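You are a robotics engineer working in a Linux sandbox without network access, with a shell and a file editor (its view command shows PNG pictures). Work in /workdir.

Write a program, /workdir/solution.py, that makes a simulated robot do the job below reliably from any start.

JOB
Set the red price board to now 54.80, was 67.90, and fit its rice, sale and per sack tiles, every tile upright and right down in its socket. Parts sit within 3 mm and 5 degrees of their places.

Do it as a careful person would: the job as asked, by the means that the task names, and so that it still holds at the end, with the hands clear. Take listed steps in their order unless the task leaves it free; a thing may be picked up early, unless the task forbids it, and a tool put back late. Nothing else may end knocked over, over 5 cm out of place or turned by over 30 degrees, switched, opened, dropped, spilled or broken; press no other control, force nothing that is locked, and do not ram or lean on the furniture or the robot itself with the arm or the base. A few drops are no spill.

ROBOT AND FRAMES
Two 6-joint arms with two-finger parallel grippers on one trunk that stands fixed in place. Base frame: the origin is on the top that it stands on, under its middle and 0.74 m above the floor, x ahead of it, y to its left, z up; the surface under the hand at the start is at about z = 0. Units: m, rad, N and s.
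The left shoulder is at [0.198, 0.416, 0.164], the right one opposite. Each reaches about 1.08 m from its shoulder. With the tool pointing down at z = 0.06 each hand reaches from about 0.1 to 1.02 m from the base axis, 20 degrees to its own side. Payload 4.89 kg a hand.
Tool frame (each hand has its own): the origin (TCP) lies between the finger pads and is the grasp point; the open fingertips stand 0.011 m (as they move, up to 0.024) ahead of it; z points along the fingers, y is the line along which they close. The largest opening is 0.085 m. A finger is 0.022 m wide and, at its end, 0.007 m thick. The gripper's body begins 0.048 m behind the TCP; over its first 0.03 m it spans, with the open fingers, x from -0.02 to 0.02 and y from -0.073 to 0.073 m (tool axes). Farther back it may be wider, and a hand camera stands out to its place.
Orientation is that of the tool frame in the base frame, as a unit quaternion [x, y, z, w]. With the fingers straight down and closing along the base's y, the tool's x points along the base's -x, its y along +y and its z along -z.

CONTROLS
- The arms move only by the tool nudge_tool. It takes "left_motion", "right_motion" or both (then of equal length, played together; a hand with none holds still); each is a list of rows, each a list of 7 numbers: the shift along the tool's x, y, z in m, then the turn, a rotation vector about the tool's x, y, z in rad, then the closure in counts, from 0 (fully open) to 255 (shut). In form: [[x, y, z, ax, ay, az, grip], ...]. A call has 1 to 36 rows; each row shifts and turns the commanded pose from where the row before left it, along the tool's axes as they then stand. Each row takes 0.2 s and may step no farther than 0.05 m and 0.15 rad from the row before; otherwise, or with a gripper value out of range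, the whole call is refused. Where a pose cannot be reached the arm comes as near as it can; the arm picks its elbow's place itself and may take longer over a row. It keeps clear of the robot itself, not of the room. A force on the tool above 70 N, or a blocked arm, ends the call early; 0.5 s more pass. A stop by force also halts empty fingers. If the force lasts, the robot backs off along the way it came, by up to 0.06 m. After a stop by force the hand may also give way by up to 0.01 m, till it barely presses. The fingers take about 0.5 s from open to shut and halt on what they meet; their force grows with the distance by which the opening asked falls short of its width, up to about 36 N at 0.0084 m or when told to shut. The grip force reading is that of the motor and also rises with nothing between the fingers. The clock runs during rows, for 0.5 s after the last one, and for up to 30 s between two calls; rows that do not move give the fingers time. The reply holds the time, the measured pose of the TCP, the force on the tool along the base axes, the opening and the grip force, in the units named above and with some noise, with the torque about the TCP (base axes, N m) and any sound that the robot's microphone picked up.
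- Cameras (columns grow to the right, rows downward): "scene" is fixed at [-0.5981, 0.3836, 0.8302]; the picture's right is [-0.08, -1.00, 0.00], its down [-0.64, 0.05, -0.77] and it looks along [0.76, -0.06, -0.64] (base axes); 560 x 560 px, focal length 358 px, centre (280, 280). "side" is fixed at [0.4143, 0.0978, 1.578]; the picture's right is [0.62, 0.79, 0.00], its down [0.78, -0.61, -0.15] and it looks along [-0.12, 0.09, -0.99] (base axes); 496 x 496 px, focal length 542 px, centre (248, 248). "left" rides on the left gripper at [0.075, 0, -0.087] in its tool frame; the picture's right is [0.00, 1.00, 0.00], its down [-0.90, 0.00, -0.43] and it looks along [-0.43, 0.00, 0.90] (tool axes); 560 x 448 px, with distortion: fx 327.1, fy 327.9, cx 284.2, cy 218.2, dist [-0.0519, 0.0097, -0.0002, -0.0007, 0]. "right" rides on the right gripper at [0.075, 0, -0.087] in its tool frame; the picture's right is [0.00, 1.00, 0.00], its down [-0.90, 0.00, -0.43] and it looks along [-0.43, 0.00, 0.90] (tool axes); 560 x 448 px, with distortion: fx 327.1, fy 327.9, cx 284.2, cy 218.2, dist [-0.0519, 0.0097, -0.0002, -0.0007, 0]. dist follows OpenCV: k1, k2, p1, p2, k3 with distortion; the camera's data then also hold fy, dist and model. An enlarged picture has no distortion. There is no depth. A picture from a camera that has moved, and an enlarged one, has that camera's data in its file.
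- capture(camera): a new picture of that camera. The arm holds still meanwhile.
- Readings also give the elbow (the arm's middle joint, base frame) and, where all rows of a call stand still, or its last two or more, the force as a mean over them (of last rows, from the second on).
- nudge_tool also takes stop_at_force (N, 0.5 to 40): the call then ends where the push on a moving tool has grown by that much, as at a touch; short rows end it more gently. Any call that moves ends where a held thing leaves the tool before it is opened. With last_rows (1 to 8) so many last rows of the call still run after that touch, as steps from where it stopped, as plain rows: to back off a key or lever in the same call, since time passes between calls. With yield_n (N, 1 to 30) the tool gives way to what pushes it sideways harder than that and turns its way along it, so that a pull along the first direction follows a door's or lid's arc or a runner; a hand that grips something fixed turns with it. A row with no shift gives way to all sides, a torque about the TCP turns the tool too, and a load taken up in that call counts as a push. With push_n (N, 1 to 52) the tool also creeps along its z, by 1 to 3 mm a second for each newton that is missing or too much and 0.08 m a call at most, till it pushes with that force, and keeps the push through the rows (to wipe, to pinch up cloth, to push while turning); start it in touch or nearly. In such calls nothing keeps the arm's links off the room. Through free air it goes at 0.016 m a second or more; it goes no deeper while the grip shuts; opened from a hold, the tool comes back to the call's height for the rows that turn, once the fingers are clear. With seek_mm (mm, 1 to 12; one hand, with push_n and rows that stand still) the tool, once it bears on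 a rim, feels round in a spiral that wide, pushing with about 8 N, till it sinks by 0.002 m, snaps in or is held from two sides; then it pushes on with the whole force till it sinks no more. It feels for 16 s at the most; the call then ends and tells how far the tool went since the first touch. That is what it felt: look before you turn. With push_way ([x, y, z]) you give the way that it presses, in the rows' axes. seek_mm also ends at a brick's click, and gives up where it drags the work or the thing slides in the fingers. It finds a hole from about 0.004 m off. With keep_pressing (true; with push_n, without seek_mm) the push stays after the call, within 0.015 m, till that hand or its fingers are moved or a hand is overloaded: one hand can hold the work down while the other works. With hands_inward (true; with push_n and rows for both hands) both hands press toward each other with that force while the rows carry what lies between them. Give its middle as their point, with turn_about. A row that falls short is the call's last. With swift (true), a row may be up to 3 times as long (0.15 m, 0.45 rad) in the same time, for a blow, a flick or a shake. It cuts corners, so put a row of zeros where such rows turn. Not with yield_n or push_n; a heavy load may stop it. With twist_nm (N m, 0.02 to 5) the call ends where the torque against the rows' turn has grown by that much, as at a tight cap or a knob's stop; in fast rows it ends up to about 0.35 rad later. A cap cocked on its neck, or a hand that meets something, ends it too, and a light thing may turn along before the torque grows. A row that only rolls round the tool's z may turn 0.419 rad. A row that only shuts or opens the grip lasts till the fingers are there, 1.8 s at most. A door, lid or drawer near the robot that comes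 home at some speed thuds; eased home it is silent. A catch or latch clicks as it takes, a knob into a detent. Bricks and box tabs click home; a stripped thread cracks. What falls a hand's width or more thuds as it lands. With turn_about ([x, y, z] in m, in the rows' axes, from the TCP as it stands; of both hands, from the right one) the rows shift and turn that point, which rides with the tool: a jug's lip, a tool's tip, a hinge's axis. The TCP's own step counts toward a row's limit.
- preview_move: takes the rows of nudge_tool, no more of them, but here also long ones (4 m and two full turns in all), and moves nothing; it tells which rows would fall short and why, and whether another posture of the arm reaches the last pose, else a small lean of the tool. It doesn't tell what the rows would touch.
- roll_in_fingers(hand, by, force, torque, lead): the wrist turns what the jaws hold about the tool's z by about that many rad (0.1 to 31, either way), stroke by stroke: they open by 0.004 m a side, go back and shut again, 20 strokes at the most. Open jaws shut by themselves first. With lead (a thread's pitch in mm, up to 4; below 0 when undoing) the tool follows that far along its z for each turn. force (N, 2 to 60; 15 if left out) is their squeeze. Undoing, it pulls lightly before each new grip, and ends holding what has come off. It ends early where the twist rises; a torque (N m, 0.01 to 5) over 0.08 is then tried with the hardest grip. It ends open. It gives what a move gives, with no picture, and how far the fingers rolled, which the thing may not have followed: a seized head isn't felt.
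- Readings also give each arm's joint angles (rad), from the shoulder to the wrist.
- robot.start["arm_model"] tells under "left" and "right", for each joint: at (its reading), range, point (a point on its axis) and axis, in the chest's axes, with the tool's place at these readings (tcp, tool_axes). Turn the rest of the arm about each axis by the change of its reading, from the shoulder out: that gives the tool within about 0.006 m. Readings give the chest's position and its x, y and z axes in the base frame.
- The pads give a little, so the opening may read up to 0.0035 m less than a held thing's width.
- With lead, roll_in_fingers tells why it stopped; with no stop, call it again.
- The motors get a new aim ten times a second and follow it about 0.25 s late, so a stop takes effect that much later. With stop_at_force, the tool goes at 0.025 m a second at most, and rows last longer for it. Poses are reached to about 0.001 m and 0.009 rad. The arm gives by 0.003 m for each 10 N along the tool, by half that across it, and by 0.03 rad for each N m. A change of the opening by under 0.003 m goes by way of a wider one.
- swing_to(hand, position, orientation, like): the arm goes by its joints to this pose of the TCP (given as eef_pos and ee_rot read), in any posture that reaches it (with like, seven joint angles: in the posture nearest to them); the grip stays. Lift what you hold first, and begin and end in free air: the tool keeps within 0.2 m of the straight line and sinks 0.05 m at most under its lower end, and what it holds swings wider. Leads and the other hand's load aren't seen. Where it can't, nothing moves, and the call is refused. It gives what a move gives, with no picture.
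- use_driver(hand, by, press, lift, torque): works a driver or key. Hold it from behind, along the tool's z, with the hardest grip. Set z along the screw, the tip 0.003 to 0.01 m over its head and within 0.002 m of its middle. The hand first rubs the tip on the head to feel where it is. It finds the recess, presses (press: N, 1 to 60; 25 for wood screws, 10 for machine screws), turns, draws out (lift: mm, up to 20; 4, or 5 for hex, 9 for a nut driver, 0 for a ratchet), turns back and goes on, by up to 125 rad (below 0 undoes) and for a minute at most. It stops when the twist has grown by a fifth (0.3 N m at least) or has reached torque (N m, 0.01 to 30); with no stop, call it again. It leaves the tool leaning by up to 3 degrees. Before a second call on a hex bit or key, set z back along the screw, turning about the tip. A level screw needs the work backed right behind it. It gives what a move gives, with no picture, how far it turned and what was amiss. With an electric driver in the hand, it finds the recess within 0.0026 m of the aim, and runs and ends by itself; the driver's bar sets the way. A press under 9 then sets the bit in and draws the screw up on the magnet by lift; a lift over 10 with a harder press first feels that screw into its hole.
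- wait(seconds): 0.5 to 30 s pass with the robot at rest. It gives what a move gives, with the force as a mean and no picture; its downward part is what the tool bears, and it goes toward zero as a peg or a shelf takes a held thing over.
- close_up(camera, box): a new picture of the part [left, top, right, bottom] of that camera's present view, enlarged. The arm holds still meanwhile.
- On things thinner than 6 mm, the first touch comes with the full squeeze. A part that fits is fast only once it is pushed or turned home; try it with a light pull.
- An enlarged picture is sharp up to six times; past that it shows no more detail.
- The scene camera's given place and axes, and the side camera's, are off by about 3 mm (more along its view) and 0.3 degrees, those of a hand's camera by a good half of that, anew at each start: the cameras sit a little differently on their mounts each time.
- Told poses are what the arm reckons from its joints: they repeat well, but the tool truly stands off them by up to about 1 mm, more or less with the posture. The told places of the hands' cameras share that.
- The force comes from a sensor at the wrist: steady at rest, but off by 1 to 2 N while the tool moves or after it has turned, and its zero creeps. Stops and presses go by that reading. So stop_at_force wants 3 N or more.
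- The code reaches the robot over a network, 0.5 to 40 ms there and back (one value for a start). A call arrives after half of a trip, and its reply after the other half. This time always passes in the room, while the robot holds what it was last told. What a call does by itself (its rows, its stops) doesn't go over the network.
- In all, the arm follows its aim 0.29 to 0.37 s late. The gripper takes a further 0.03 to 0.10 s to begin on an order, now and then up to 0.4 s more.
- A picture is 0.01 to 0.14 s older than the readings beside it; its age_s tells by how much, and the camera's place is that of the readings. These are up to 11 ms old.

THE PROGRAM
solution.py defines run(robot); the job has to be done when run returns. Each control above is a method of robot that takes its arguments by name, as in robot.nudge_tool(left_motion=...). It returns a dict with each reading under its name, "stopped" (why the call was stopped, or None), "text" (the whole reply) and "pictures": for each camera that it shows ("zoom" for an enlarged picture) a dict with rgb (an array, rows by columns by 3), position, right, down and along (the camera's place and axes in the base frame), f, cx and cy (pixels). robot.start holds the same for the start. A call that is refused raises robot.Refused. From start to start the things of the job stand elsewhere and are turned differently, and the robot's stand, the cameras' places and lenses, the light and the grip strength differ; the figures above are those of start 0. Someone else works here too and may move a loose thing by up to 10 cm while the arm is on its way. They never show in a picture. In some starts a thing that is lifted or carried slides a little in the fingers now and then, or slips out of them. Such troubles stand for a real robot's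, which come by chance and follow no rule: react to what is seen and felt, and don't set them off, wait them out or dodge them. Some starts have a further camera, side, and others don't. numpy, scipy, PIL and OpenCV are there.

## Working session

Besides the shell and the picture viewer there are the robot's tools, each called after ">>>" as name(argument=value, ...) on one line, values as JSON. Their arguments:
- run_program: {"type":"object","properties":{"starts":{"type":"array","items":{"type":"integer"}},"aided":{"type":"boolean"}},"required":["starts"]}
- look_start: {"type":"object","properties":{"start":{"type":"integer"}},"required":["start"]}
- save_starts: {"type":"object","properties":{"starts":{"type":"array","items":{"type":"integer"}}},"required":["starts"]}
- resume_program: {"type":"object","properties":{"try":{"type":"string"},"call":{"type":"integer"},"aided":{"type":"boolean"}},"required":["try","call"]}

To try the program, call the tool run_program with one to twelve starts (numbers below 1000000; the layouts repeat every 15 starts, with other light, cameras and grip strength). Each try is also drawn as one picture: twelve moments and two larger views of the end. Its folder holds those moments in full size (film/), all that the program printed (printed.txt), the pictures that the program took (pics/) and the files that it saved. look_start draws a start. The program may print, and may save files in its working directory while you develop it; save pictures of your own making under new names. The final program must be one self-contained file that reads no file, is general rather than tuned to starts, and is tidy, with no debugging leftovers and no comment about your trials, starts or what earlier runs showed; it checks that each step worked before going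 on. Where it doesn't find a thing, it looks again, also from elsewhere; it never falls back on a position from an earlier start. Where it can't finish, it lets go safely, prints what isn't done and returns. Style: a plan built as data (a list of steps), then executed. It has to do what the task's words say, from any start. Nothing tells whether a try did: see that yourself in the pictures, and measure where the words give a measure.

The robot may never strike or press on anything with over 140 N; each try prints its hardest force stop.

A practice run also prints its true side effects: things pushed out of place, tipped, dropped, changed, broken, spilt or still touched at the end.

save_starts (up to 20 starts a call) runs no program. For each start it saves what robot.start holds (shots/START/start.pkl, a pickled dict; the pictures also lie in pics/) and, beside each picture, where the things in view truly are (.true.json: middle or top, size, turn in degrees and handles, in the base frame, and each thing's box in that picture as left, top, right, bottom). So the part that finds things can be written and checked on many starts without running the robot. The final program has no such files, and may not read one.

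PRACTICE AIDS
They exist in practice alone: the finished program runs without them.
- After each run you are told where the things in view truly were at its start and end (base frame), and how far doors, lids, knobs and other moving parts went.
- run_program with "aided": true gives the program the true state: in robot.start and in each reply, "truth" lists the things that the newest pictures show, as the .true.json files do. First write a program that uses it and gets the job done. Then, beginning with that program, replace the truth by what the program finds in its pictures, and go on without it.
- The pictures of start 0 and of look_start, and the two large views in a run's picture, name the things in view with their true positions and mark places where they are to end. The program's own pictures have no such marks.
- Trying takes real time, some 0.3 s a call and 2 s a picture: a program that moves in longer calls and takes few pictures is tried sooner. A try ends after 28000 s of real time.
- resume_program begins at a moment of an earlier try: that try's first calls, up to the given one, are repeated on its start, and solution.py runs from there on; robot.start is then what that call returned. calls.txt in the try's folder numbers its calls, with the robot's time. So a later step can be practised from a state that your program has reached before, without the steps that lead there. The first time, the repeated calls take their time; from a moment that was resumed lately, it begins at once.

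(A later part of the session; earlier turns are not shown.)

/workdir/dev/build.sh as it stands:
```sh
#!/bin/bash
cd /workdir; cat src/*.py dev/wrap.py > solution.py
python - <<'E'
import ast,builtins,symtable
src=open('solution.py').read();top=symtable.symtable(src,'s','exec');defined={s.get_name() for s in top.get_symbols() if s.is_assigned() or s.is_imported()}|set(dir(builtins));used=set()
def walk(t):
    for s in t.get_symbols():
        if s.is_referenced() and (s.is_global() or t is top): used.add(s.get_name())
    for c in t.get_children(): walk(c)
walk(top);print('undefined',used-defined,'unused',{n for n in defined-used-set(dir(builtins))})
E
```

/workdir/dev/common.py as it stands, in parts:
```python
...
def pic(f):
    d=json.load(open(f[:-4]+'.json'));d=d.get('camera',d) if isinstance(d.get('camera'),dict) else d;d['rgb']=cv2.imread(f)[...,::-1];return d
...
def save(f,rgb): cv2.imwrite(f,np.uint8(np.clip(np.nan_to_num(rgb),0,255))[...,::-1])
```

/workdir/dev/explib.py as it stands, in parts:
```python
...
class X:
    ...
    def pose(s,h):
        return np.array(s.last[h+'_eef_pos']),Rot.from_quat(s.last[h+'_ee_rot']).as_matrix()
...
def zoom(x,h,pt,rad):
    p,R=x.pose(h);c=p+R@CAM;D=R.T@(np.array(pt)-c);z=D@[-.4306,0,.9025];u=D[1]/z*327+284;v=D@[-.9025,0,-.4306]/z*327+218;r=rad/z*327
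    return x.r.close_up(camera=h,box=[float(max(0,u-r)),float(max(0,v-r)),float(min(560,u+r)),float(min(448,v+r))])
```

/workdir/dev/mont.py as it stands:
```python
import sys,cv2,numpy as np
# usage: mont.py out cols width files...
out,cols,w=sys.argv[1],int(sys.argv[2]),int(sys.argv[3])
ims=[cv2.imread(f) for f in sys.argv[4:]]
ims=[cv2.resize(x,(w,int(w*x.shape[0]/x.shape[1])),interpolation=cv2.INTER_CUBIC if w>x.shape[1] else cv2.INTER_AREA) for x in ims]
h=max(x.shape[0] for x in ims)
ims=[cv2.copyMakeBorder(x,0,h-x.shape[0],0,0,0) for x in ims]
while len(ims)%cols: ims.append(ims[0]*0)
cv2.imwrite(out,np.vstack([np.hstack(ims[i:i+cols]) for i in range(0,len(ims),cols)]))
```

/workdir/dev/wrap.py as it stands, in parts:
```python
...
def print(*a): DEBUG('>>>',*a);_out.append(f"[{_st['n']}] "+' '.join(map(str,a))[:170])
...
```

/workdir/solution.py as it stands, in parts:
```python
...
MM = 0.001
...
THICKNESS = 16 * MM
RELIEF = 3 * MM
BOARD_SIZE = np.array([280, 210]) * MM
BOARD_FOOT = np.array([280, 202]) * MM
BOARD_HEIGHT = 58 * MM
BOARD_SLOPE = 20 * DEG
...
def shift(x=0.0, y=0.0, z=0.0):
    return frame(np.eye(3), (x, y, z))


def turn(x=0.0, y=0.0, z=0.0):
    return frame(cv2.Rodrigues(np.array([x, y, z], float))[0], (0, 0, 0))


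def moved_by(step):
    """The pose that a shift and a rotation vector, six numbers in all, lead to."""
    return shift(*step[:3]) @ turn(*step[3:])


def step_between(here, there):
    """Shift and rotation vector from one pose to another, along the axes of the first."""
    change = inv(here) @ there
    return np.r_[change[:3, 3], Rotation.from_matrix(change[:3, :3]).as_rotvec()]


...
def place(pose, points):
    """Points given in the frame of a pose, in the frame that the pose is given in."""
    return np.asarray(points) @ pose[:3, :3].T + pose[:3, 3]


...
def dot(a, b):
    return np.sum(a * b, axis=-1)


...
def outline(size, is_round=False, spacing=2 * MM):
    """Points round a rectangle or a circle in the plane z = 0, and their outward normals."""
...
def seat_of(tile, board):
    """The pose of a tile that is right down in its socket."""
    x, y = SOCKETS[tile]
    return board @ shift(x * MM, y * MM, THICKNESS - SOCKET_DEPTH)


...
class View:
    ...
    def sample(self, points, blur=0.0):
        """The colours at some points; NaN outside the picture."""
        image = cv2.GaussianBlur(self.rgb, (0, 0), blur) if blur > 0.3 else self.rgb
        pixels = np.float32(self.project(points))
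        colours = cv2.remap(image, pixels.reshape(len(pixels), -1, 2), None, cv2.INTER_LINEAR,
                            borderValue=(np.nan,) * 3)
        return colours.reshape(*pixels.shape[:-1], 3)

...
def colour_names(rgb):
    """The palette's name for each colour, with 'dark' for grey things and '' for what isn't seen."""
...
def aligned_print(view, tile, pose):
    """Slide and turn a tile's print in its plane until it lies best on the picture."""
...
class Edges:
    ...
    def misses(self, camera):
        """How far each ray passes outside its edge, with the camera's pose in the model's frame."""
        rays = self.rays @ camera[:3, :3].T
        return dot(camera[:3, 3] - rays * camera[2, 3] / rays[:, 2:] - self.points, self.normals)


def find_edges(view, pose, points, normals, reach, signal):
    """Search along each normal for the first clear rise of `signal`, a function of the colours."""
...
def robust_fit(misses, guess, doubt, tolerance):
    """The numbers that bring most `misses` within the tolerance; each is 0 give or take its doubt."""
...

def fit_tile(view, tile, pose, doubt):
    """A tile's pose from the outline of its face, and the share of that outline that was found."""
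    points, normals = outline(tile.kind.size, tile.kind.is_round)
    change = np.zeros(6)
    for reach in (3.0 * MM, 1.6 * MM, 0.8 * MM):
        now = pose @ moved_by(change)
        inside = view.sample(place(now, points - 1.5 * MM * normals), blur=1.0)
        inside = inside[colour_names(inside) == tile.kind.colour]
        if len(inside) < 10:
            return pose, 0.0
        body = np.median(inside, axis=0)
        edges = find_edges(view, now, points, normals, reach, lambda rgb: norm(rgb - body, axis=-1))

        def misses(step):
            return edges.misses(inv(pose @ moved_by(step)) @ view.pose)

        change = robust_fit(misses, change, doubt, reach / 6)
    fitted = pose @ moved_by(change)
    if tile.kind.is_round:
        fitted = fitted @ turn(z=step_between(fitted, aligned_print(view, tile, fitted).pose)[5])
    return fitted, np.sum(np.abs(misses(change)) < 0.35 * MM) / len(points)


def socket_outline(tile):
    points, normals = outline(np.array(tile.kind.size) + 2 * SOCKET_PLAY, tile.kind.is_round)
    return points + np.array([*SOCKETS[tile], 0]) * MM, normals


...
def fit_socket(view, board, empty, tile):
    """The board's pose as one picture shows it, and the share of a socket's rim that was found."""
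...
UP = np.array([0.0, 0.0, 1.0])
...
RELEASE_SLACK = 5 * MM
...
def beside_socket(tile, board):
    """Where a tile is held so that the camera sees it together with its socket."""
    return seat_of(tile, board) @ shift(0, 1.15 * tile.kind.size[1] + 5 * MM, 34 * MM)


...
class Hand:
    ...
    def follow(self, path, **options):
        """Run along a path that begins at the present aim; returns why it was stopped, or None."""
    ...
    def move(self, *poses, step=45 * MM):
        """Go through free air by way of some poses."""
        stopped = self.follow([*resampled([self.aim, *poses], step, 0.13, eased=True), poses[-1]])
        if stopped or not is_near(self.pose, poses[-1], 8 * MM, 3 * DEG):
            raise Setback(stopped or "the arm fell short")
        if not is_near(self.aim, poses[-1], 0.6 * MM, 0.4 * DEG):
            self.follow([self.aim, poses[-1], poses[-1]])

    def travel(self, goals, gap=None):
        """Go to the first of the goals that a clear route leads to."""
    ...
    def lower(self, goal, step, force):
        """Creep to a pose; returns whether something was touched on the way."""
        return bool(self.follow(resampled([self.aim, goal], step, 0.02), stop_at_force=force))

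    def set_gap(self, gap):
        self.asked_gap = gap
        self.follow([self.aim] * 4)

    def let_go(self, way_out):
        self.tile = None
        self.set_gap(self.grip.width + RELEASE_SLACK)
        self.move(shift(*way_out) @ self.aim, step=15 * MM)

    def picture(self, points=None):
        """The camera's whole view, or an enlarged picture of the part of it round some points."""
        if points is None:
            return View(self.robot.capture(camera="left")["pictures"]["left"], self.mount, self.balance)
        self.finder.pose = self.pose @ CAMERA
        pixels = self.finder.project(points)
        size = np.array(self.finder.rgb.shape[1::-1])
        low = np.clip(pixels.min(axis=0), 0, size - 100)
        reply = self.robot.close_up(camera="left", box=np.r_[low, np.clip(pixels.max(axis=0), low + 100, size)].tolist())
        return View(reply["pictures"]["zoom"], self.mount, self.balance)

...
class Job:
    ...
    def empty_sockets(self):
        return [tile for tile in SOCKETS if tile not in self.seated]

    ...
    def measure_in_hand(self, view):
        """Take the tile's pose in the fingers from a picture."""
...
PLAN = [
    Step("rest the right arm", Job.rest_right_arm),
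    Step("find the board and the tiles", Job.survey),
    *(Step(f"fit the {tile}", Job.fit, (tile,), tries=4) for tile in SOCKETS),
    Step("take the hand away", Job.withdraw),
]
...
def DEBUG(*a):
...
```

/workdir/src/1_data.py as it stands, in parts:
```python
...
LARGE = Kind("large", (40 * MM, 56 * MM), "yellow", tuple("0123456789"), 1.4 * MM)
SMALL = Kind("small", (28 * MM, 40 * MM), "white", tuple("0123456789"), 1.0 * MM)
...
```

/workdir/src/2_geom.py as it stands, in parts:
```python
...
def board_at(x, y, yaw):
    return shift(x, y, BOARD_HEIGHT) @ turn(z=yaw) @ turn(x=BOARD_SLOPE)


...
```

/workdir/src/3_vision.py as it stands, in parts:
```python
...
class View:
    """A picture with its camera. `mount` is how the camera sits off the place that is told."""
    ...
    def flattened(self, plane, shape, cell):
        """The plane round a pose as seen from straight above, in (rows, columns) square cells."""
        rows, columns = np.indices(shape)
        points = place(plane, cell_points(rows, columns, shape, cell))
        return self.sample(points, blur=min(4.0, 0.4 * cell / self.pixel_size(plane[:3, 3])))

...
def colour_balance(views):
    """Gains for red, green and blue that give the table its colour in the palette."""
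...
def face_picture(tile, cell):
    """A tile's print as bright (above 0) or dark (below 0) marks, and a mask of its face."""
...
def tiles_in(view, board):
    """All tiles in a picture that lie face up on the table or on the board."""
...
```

View /workdir/view/a.png

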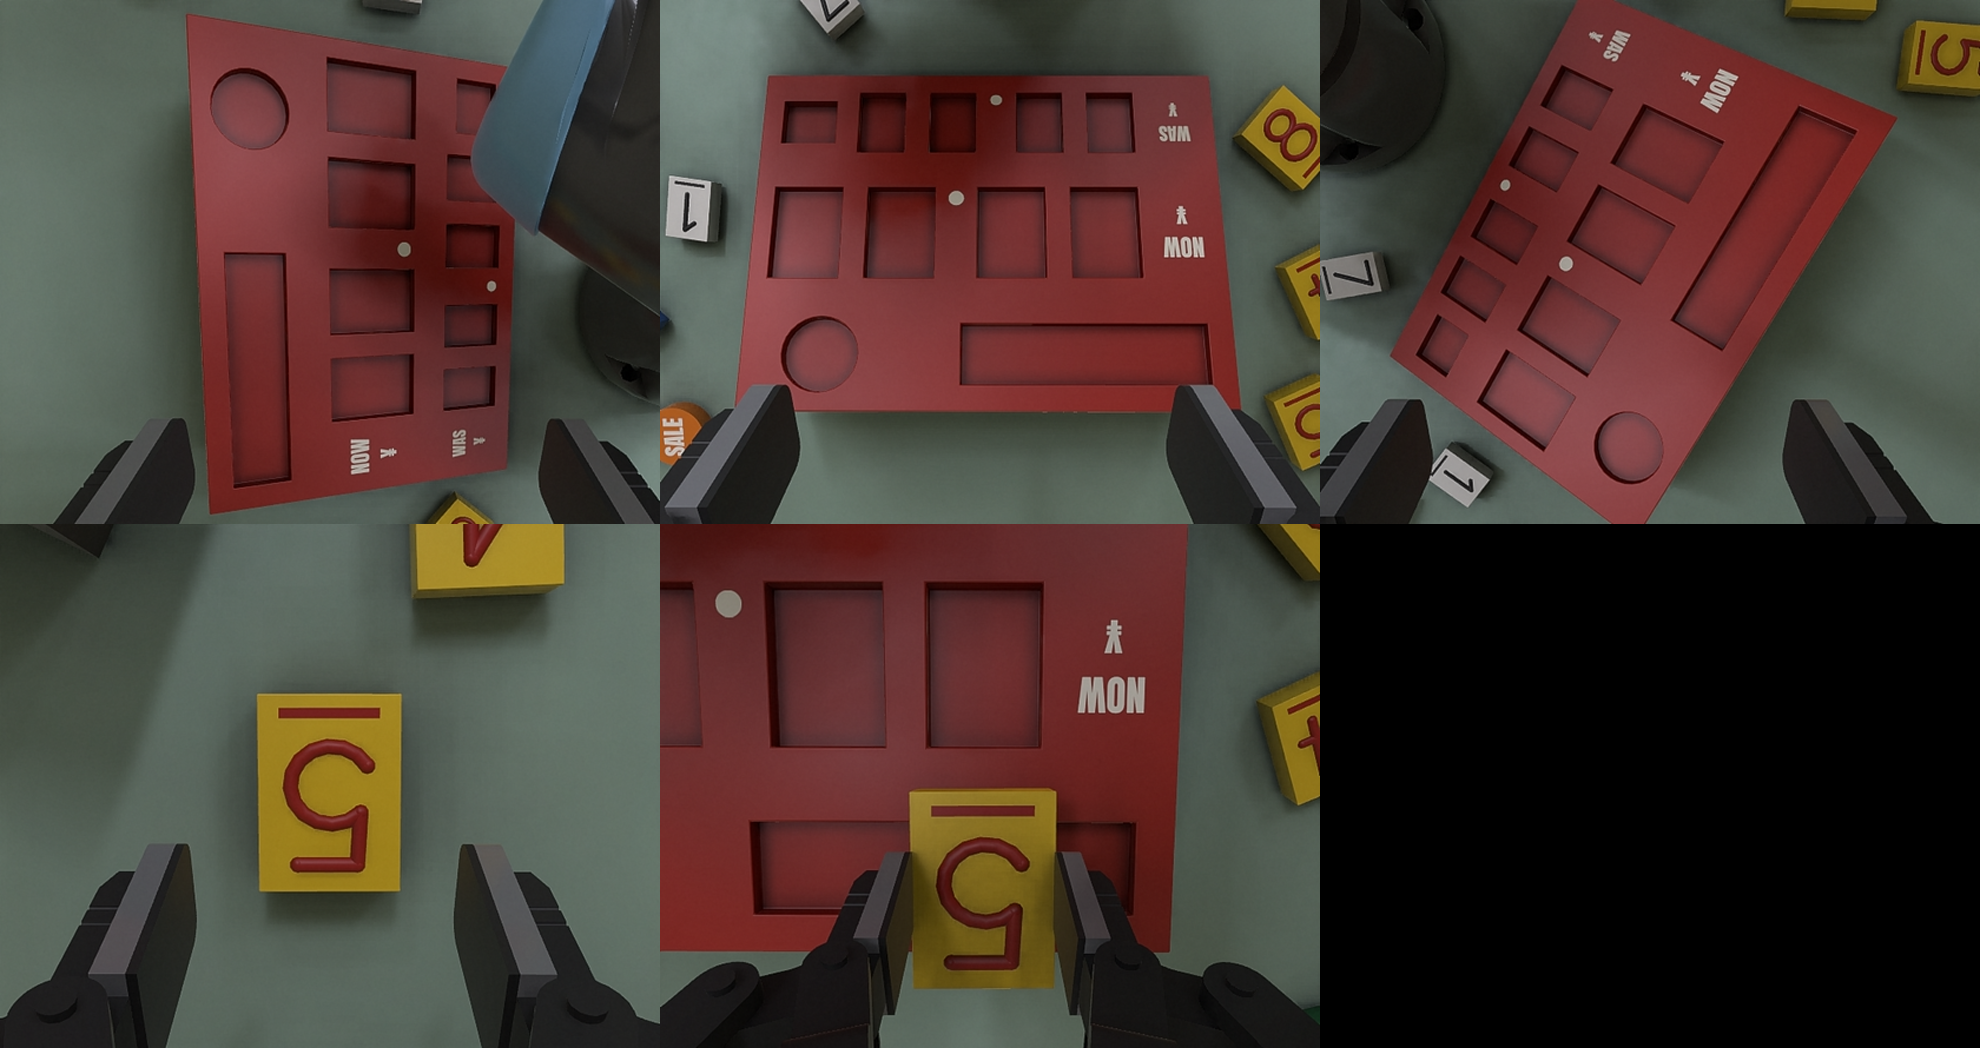

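```bash
cd /workdir && cat > dev/ed.py <<'EOF'
def sub(f,a,b):
    s=open(f).read();assert s.count(a)==1,(f,a,s.count(a));open(f,'w').write(s.replace(a,b))
def cut(f,a,b,new):
    s=open(f).read();i=s.index(a);j=s.index(b,i) if b else len(s);open(f,'w').write(s[:i]+new+s[j:])
D,G,V,P,A,J=('src/'+n+'.py' for n in ('1_data','2_geom','3_vision','4_plan','5_act','6_job'))
EOF
python - <<'EOF'
exec(open('dev/ed.py').read())
sub(V,'''        return dot(camera[:3, 3] - rays * camera[2, 3] / rays[:, 2:] - self.points, self.normals)''','''        eye = camera[:3, 3] - self.points
        return dot(eye - rays * eye[:, 2:] / rays[:, 2:], self.normals)''')
cut(V,'def fit_tile','def socket_outline','''def fit_tile(view, tile, pose, doubt):
    """A tile's pose from its silhouette, and the share of the silhouette that was found."""
    rim, normals = outline(tile.kind.size, tile.kind.is_round)
    inside = view.sample(place(pose, rim - 2 * MM * normals), blur=1.0)
    inside = inside[colour_names(inside) == tile.kind.colour]
    if len(inside) < 10:
        return pose, 0.0
    body = np.median(inside, axis=0) / norm(np.median(inside, axis=0))
    change = np.zeros(6)
    for reach in (3.0 * MM, 1.6 * MM, 0.8 * MM):
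        now = pose @ moved_by(change)
        shows_side = dot((inv(now) @ view.pose)[:3, 3] - rim, normals) > 0
        points = rim - np.outer(shows_side, (0, 0, THICKNESS - CHAMFER))
        edges = find_edges(view, now, points, normals, reach, lambda rgb: norm(np.cross(rgb, body), axis=-1))

        def misses(step):
            return edges.misses(inv(pose @ moved_by(step)) @ view.pose)

        change = robust_fit(misses, change, doubt, reach / 6)
    fitted = pose @ moved_by(change)
    if tile.kind.is_round:
        fitted = fitted @ turn(z=step_between(fitted, aligned_print(view, tile, fitted).pose)[5])
    return fitted, np.sum(np.abs(misses(change)) < 0.35 * MM) / len(rim)


''')
sub(D,'RELIEF = 3 * MM','CHAMFER = 1.5 * MM')
sub(D,'BOARD_FOOT = np.array([280, 202]) * MM\n','')
cut(A,'    def let_go','    def picture','''    def let_go(self, *way_out):
        self.tile = None
        self.set_gap(self.grip.width + RELEASE_SLACK)
        self.move(*way_out, step=15 * MM)

''')
EOF
cat > dev/x2.py <<'EOF'

def _seat(self):
        hand, room, tile = self.hand, self.room, self.hand.tile
        def measure():
            beside = beside_socket(tile, room.board)
            hand.travel([beside @ hand.grip.hold])
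            rim = outline(np.add(tile.kind.size, 30 * MM))[0]
            view = hand.picture(np.vstack([place(beside, rim), place(seat_of(tile, room.board), rim)]))
            self.measure_in_hand(view)
            board, share = fit_socket(view, room.board, self.empty_sockets(), tile)
            DEBUG("socket", seat_of(tile, room.board), seat_of(tile, board), share)
            room.board = board
            seat=seat_of(tile, board);hold=hand.grip.hold
            hand.move(seat @ shift(z=34 * MM) @ hold, seat @ shift(z=14 * MM) @ hold, step=20 * MM)
            return seat,hold
        seat,hold=measure()
        for ax in (0,1):
          o=[]
          for d in (-3,-2,-1,0,1,2,3):
            off=shift(*np.eye(3)[ax]*d*MM)
            hand.follow([hand.aim]+[seat@off@shift(z=10*MM)@hold]*3);e=step_between(seat,hand.pose@inv(hold))/MM
            hand.lower(seat@off@shift(z=-5*MM)@hold,1*MM,5)
            o.append(f"({e[0]:.1f},{e[1]:.1f})->{step_between(seat,hand.pose@inv(hold))[2]/MM:.1f}")
            hand.follow([hand.aim]+[seat@off@shift(z=10*MM)@hold]*2)
          DEBUG('scan',*o)
        hand.move(seat @ shift(z=34 * MM) @ hold)
        for d in ((2.5,0),(0,2.5),(-2.5,-2.5)):
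            seat,hold=measure();off=shift(d[0]*MM,d[1]*MM)
            hand.follow([hand.aim]+[seat@off@shift(z=9*MM)@hold]*3)
            st=hand.follow([hand.aim]*6,push_n=10,seek_mm=4,push_way=(hold[:3,:3].T@-UP).tolist())
            DEBUG('seek',d,seat,hand.pose@inv(hold),_calls[-1][2]['text'].split('\n')[-1])
            hand.move(seat @ shift(z=34 * MM) @ hold)
        _old(self)
_old=Job.seat;Job.seat=_seat
PLAN[:]=[PLAN[i] for i in (0,1,2,6,-1)]
EOF
dev/build.sh; cat dev/x2.py >> solution.py
```

```text
undefined set() unused {'_tb'}
```

>>> run_program(starts=[1], aided=true)

```text
start 1: the program ran to its end; ended at 343 s after 190 calls; force stops 0; side effects: none; picture: runs/011_start1/film.png
truly, at the start (base frame, m): large five tile middle [0.425, 0.63, 0.009], turned -64.0 degrees; large four tile middle [0.33, 0.632, 0.009], turned -62.0 degrees; large eight tile middle [0.229, 0.6, 0.009], turned 141.0 degrees; large zero tile middle [0.311, 0.795, 0.009], turned 177.0 degrees; small six tile middle [0.232, 0.144, 0.009], turned -81.0 degrees; small seven tile middle [0.14, 0.295, 0.009], turned -50.0 degrees; small nine tile middle [0.1, 0.145, 0.009], turned -145.0 degrees; small zero tile middle [0.049, 0.239, 0.009], turned 143.0 degrees; rice name tile middle [0.525, 0.732, 0.008], turned -70.0 degrees; per sack tile middle [0.354, 0.152, 0.008], turned -44.0 degrees; round sale tile middle [0.434, 0.178, 0.008], turned -180.0 degrees; long tongue middle [0.37, -0.045, 0.006], turned -90.0 degrees; small two tile middle [0.275, 0.055, 0.009], turned -65.0 degrees; short tongue middle [0.365, -0.13, 0.006], turned -90.0 degrees; small one tile middle [0.275, 0.2, 0.009], turned -98.0 degrees; clamp knob middle [0.22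, -0.09, 0.014], turned -90.0 degrees
truly, at the end (base frame, m): large five tile middle [0.289, 0.47, 0.061], turned -90.0 degrees; large four tile middle [0.33, 0.632, 0.009], turned -62.0 degrees; large eight tile middle [0.229, 0.6, 0.009], turned 141.0 degrees; large zero tile middle [0.311, 0.795, 0.009], turned 177.0 degrees; small six tile middle [0.221, 0.476, 0.036], turned -90.0 degrees; small seven tile middle [0.14, 0.295, 0.009], turned -50.0 degrees; small nine tile middle [0.1, 0.145, 0.009], turned -145.0 degrees; small zero tile middle [0.049, 0.239, 0.009], turned 143.0 degrees; rice name tile middle [0.525, 0.732, 0.008], turned -70.0 degrees; per sack tile middle [0.354, 0.152, 0.008], turned -44.0 degrees; round sale tile middle [0.434, 0.178, 0.008], turned -180.0 degrees; price board middle [0.292, 0.4, 0.047], turned -90.0 degrees; small one tile middle [0.275, 0.2, 0.009], turned -98.0 degrees; large six tile middle [0.21, 0.695, 0.009], turned -102.0 degrees; small two tile middle [0.275, 0.055, 0.009], turned -65.0 degrees
[26] fit the large '5' tile: the fingers didn't close on the large '5' tile
[28] fit the large '5' tile: the large '5' tile is no longer where it was
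[108] fit the large '5' tile: the large '5' tile doesn't sit in its socket
[110] fit the large '5' tile: the large '5' tile lies otherwise than it did
[110] Not done: fit the large '5' tile
```

```bash
cd /workdir && grep -v "changed by as much" runs/011_start1/log.txt | cut -c1-330
```

```text
[19 33s] board [289.9 400.5  58. ] [ 0.8 -0.2 -2.7 -3.4  1.   2.2] 0.96
[19 33s] survey 0.70 14
[19 33s] grip large '5' tile G(270,20,5) False
[21 42s] examine large '5' tile @[423.8 628.5  16. ]/-65/0 [-0.5  1.3  0.   0.   0.  -0.1] [-0.7  1.8  0.   0.   0.   0.2] 0.68
[24 48s] gap -11.60
[26 52s] >>> fit the large '5' tile: the fingers didn't close on the large '5' tile
[26 52s] grip large '5' tile G(270,28,5) False
[28 54s] >>> fit the large '5' tile: the large '5' tile is no longer where it was
[30 56s] grip large '5' tile G(270,28,5) False
[32 60s] examine large '5' tile @[414.2 702.1  16. ]/-69/0 [ 0.8 -0.2  0.   0.   0.   0.1] [ 1.4  0.1 -0.   0.   0.   0.4] 0.64
[35 66s] gap 0.00
[38 72s] inhand large '5' tile @[340.3 470.  122.3]/-90/20 [-0.4 -0.8  0.   0.  -0.  -0.5] [ 0.  -0.5 -1.   0.4 -0.8 -0. ] 0.73 0.85
[38 72s] socket @[287.  470.5  66.9]/-90/20 [ 0.5 -0.5  0.4 -0.   0.1 -0. ] 0.98
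[60 108s] scan (-2.5,-0.4)->5.0 (-2.1,-0.7)->4.9 (-1.2,-0.7)->4.0 (-0.2,-0.5)->3.7 (0.4,-1.3)->3.0 (1.4,-0.2)->3.8 (2.9,-0.6)->5.5
[81 143s] scan (0.5,-3.7)->4.8 (-0.5,-2.6)->4.7 (-0.3,-1.0)->4.5 (-0.2,0.0)->3.9 (-0.5,0.8)->4.1 (-0.5,1.4)->3.8 (-0.6,2.8)->4.7
[84 146s] inhand large '5' tile @[340.3 469.5 122.9]/-90/20 [-0.4 -0.2  0.   0.   0.  -0.4] [ 0.1 -0.   0.   0.4  1.5  0. ] 0.71 0.85
[84 146s] socket @[286.4 470.   67.1]/-90/20 [ 0.1 -0.  -0.  -0.   0.1 -0. ] 0.97
[87 156s]    ~ nudge_tool stopped in row 5 (left hand): it sank and bears again, or is held from two sides; the commanded pose is now the measured one [-0.6, -0.1, 0.2] []
[87 156s] seek (2.5, 0) @[286.4 470.   67.1]/-90/20 [ 0.4  0.3 -1.   0.1  0.6 -0.2] stopped in row 5 (left hand): it sank and bears again, or is held from two sides; the commanded pose is now the measured one
[90 160s] inhand large '5' tile @[340.6 470.2 122.4]/-90/20 [-0.2 -0.5 -0.   0.   0.  -0.5] [ 0.2 -0.6 -0.4  3.4 -0.5 -0.4] 0.80 0.85
[90 160s] socket @[286.4 470.   67.1]/-90/20 [-0.1 -0.1  0.1  0.   0.  -0. ] 0.92
[93 169s]    ~ nudge_tool stopped in row 5 (left hand): it sank and bears again, or is held from two sides; the commanded pose is now the measured one [-0.9, -0.6, 1.1] []
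[93 169s] seek (0, 2.5) @[286.2 470.   67.1]/-90/20 [ 0.3  1.2 -0.8 -0.1  0.1 -0.2] stopped in row 5 (left hand): it sank and bears again, or is held from two sides; the commanded pose is now the measured one
[96 172s] inhand large '5' tile @[340.2 468.5 122.3]/-90/20 [-0.3  0.3  0.  -0.  -0.   0.1] [-0.   0.2  0.4  2.3  0.3  0.1] 0.78 0.86
[96 172s] socket @[286.2 470.   67.1]/-90/20 [ 0.2  0.5 -0.2 -0.  -0.  -0. ] 0.99
[99 183s]    ~ nudge_tool stopped in row 5 (left hand): it sank and bears again, or is held from two sides; the commanded pose is now the measured one [-1.4, 0.1, 1.0] []
[99 183s] seek (-2.5, -2.5) @[286.8 469.8  67.1]/-90/20 [ 0.2 -0.9  1.6 -1.1  0.3 -1. ] stopped in row 5 (left hand): it sank and bears again, or is held from two sides; the commanded pose is now the measured one
[103 188s] inhand large '5' tile @[341.3 468.3 122.8]/-91/20 [-0.4 -0.  -0.  -0.  -0.  -0.3] [-0.2  0.1  0.4 -2.2  0.3 -0.1] 0.78 0.88
[103 188s] socket @[286.8 469.8  67.1]/-90/20 [-0.2  0.   0.3  0.  -0.  -0. ] 0.95
[105 195s] lowered @[286.7 470.   67.4]/-90/20 [ 0.2  0.2  0.5 -0.3 -0.   0.1] True
[108 198s] examine large '5' tile @[286.7 470.   67.4]/-90/20 [-0.  -0.6  3.3 -0.  -0.  -1. ] [ 0.4 -0.5 -1.3  6.2 -0.5 -0.2] 0.83
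[108 198s] >>> fit the large '5' tile: the large '5' tile doesn't sit in its socket
[108 198s] grip large '5' tile G(270,28,5) False
[110 200s] examine large '5' tile @[286.6 469.7  66. ]/-91/26 [-0.5  0.2  4.5 -6.2  0.4 -1. ] [-0.5  0.1 -0.8 -4.3  2.1  0. ] 0.95
[110 200s] >>> fit the large '5' tile: the large '5' tile lies otherwise than it did
[110 200s] >>> Not done: fit the large '5' tile
[110 200s] grip small '6' tile G(270,42,5) False
[112 204s] examine small '6' tile @[232.6 145.4  16. ]/-80/0 [ 0.1 -0.5  0.   0.   0.   0.2] [ 0.2 -0.5  0.  -0.  -0.  -1.2] 0.79
[115 210s] gap 0.00
[118 215s] inhand small '6' tile @[255.1 475.6  92. ]/-90/20 [-0.4  0.1  0.  -0.   0.   1.8] [-0.2  0.3  0.9 -1.7 -0.   0.2] 0.57 0.81
[118 215s] socket @[219.1 476.5  42.8]/-90/20 [ 0.6  0.4  0.2 -0.1 -0.   0. ] 0.35
[140 250s] scan (-3.2,-0.5)->6.6 (-2.3,-1.0)->6.7 (-1.1,-0.3)->5.4 (0.3,-0.3)->0.7 (1.0,-0.1)->4.3 (2.0,-0.2)->6.1 (3.2,-1.2)->6.7
[161 284s] scan (-0.0,-3.0)->6.7 (0.1,-1.9)->5.9 (0.1,-0.9)->0.8 (-0.1,-0.2)->0.7 (0.1,0.6)->4.8 (-0.1,2.0)->5.8 (-0.1,2.3)->6.0
[164 288s] inhand small '6' tile @[255.6 475.8  92.9]/-90/20 [ 0.2 -0.1 -0.   0.   0.   0.7] [ 0.3 -0.1 -0.3 -0.5 -0.1 -0. ] 0.57 0.82
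[164 288s] socket @[219.4 475.9  43.1]/-90/20 [ 0.1 -0.2 -0.2 -0.  -0.1 -0. ] 0.37
[167 295s]    ~ nudge_tool stopped in row 5 (left hand): it sank and bears again, or is held from two sides; the commanded pose is now the measured one [-0.2, -0.4, 1.5] []
[167 295s] seek (2.5, 0) @[219.3 475.8  42.8]/-90/20 [ 0.6 -0.  -0.1 -1.2  0.2 -0.1] stopped in row 5 (left hand): it sank and bears again, or is held from two sides; the commanded pose is now the measured one
[170 299s] inhand small '6' tile @[256.1 475.8  92.2]/-90/20 [-0.1  0.2 -0.   0.   0.   1. ] [ 0.1  0.3  0.1 -0.9  0.7 -0.2] 0.59 0.81
[170 299s] socket @[219.3 475.8  42.8]/-90/20 [ 0.   0.2 -0.  -0.  -0.   0. ] 0.62
[173 312s]    ~ nudge_tool stopped in row 5 (left hand): it sank and bears again, or is held from two sides; the commanded pose is now the measured one [-0.5, 0.0, 1.2] []
[173 312s] seek (0, 2.5) @[219.5 475.7  42.9]/-90/20 [ 0.3 -0.   0.1 -1.5  0.6 -0.2] stopped in row 5 (left hand): it sank and bears again, or is held from two sides; the commanded pose is now the measured one
[176 315s] inhand small '6' tile @[256.4 475.1  91.5]/-90/20 [-0.6  0.1  0.   0.  -0.   1. ] [-0.4  0.1  0.5 -0.4 -0.5 -0. ] 0.57 0.81
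[176 315s] socket @[219.5 475.7  42.9]/-90/20 [-0.3 -0.   0.1 -0.  -0.1 -0. ] 0.57
[179 326s]    ~ nudge_tool stopped in row 5 (left hand): it sank and bears again, or is held from two sides; the commanded pose is now the measured one [-0.2, 0.8, 1.0] []
[179 326s] seek (-2.5, -2.5) @[219.5 476.1  42.9]/-90/20 [-0.2 -0.5  0.3 -0.8  0.2 -0.1] stopped in row 5 (left hand): it sank and bears again, or is held from two sides; the commanded pose is now the measured one
[183 330s] inhand small '6' tile @[256.1 475.2  91.8]/-90/20 [-0.3 -0.1  0.   0.  -0.   0.9] [-0.1 -0.1  0.1 -0.7 -0.   0. ] 0.59 0.82
[183 330s] socket @[219.5 476.1  42.9]/-90/20 [-0.  -0.1 -0.  -0.  -0.   0. ] 0.50
[185 337s] lowered @[219.4 476.1  42.9]/-90/20 [ 0.1 -0.3  1.  -0.3  0.2 -0.2] True
[188 340s] examine small '6' tile @[219.4 476.1  42.9]/-90/20 [ 0.5 -0.3  3.2  0.   0.   0.2] [ 0.4 -0.4  1.3  0.3 -0.8 -0.1] 1.00
```

```bash
cd /workdir && Z=($(ls runs/011_start1/pics/*zoom.png)); echo ${#Z[@]}; python dev/mont.py view/a.png 3 660 ${Z[5]} ${Z[11]} ${Z[13]} ${Z[14]} ${Z[19]} ${Z[20]}
```

```text
21
```

View /workdir/view/a.png

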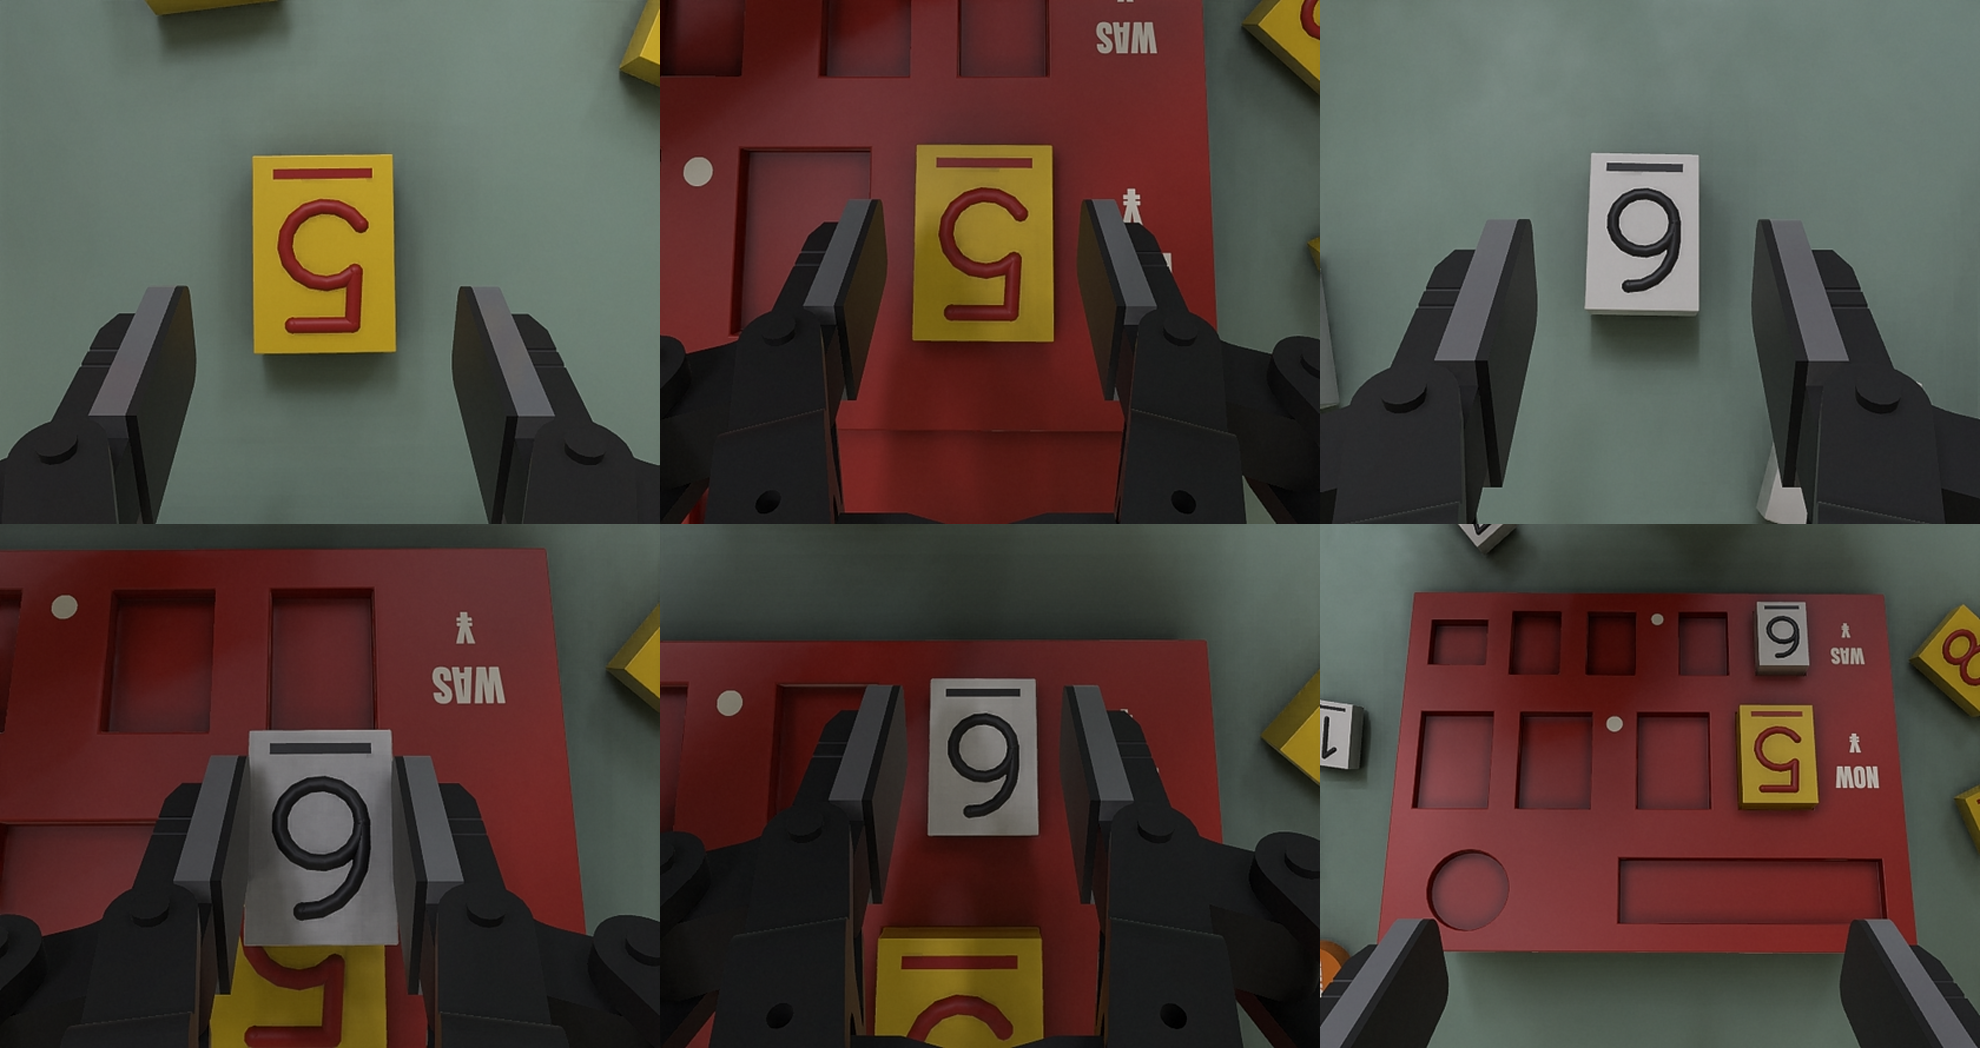

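```bash
cd /workdir && cat > dev/tv3.py <<'EOF'
exec(open('dev/common.py').read())
d='runs/011_start1';Z=sorted(glob.glob(d+'/pics/*zoom.png'));fs=sorted(glob.glob(d+'/pics/*_left.png'))[1:6]
bal=colour_balance([View(pic(f),I,one) for f in fs]);M=moved_by(np.array([0.8,-0.2,-2.7,-3.4,1,2.2])*MM);B=board_at(.29,.4005,-np.pi/2)
ims=[]
for f in fs[:2]+[Z[5],Z[13],Z[11],Z[19]]+sorted(glob.glob('runs/005_start11/pics/*zoom.png'))[:5]:
    v=View(pic(f),M if d in f else I,bal)
    for s in tiles_in(v,B):
        print(f[-12:],s.tile,round(s.match,2))
        if 'zoom' in f and s.tile.kind in (LARGE,SMALL):
            c=.2*MM*s.tile.kind.size[0]/.04;ink=cv2.resize(face_picture(s.tile,c)[0],(200,280));im=v.flattened(s.pose,(300,220),c)*1.5
            e=cv2.Canny(np.uint8(-ink*255),50,100)>0;im[10:290,10:210][e]=(0,255,255);ims.append(im)
save('view/a.png',np.hstack(ims))
EOF
python dev/tv3.py
```

```text
005_left.png large '0' tile 0.99
005_left.png large '3' tile 0.99
005_left.png large '5' tile 0.99
005_left.png large '6' tile 0.97
005_left.png large '4' tile 0.85
008_left.png large '0' tile 0.99
008_left.png large '4' tile 0.99
008_left.png large '5' tile 0.99
008_left.png long 'rice' tile 0.99
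041_zoom.png large '5' tile 0.99
138_zoom.png small '6' tile 0.97
134_zoom.png large '5' tile 0.94
224_zoom.png small '6' tile 0.94
004_zoom.png large '3' tile 0.99
006_zoom.png large '6' tile 0.97
008_zoom.png large '0' tile 0.99
010_zoom.png large '5' tile 0.99
013_zoom.png large '8' tile 0.99
```

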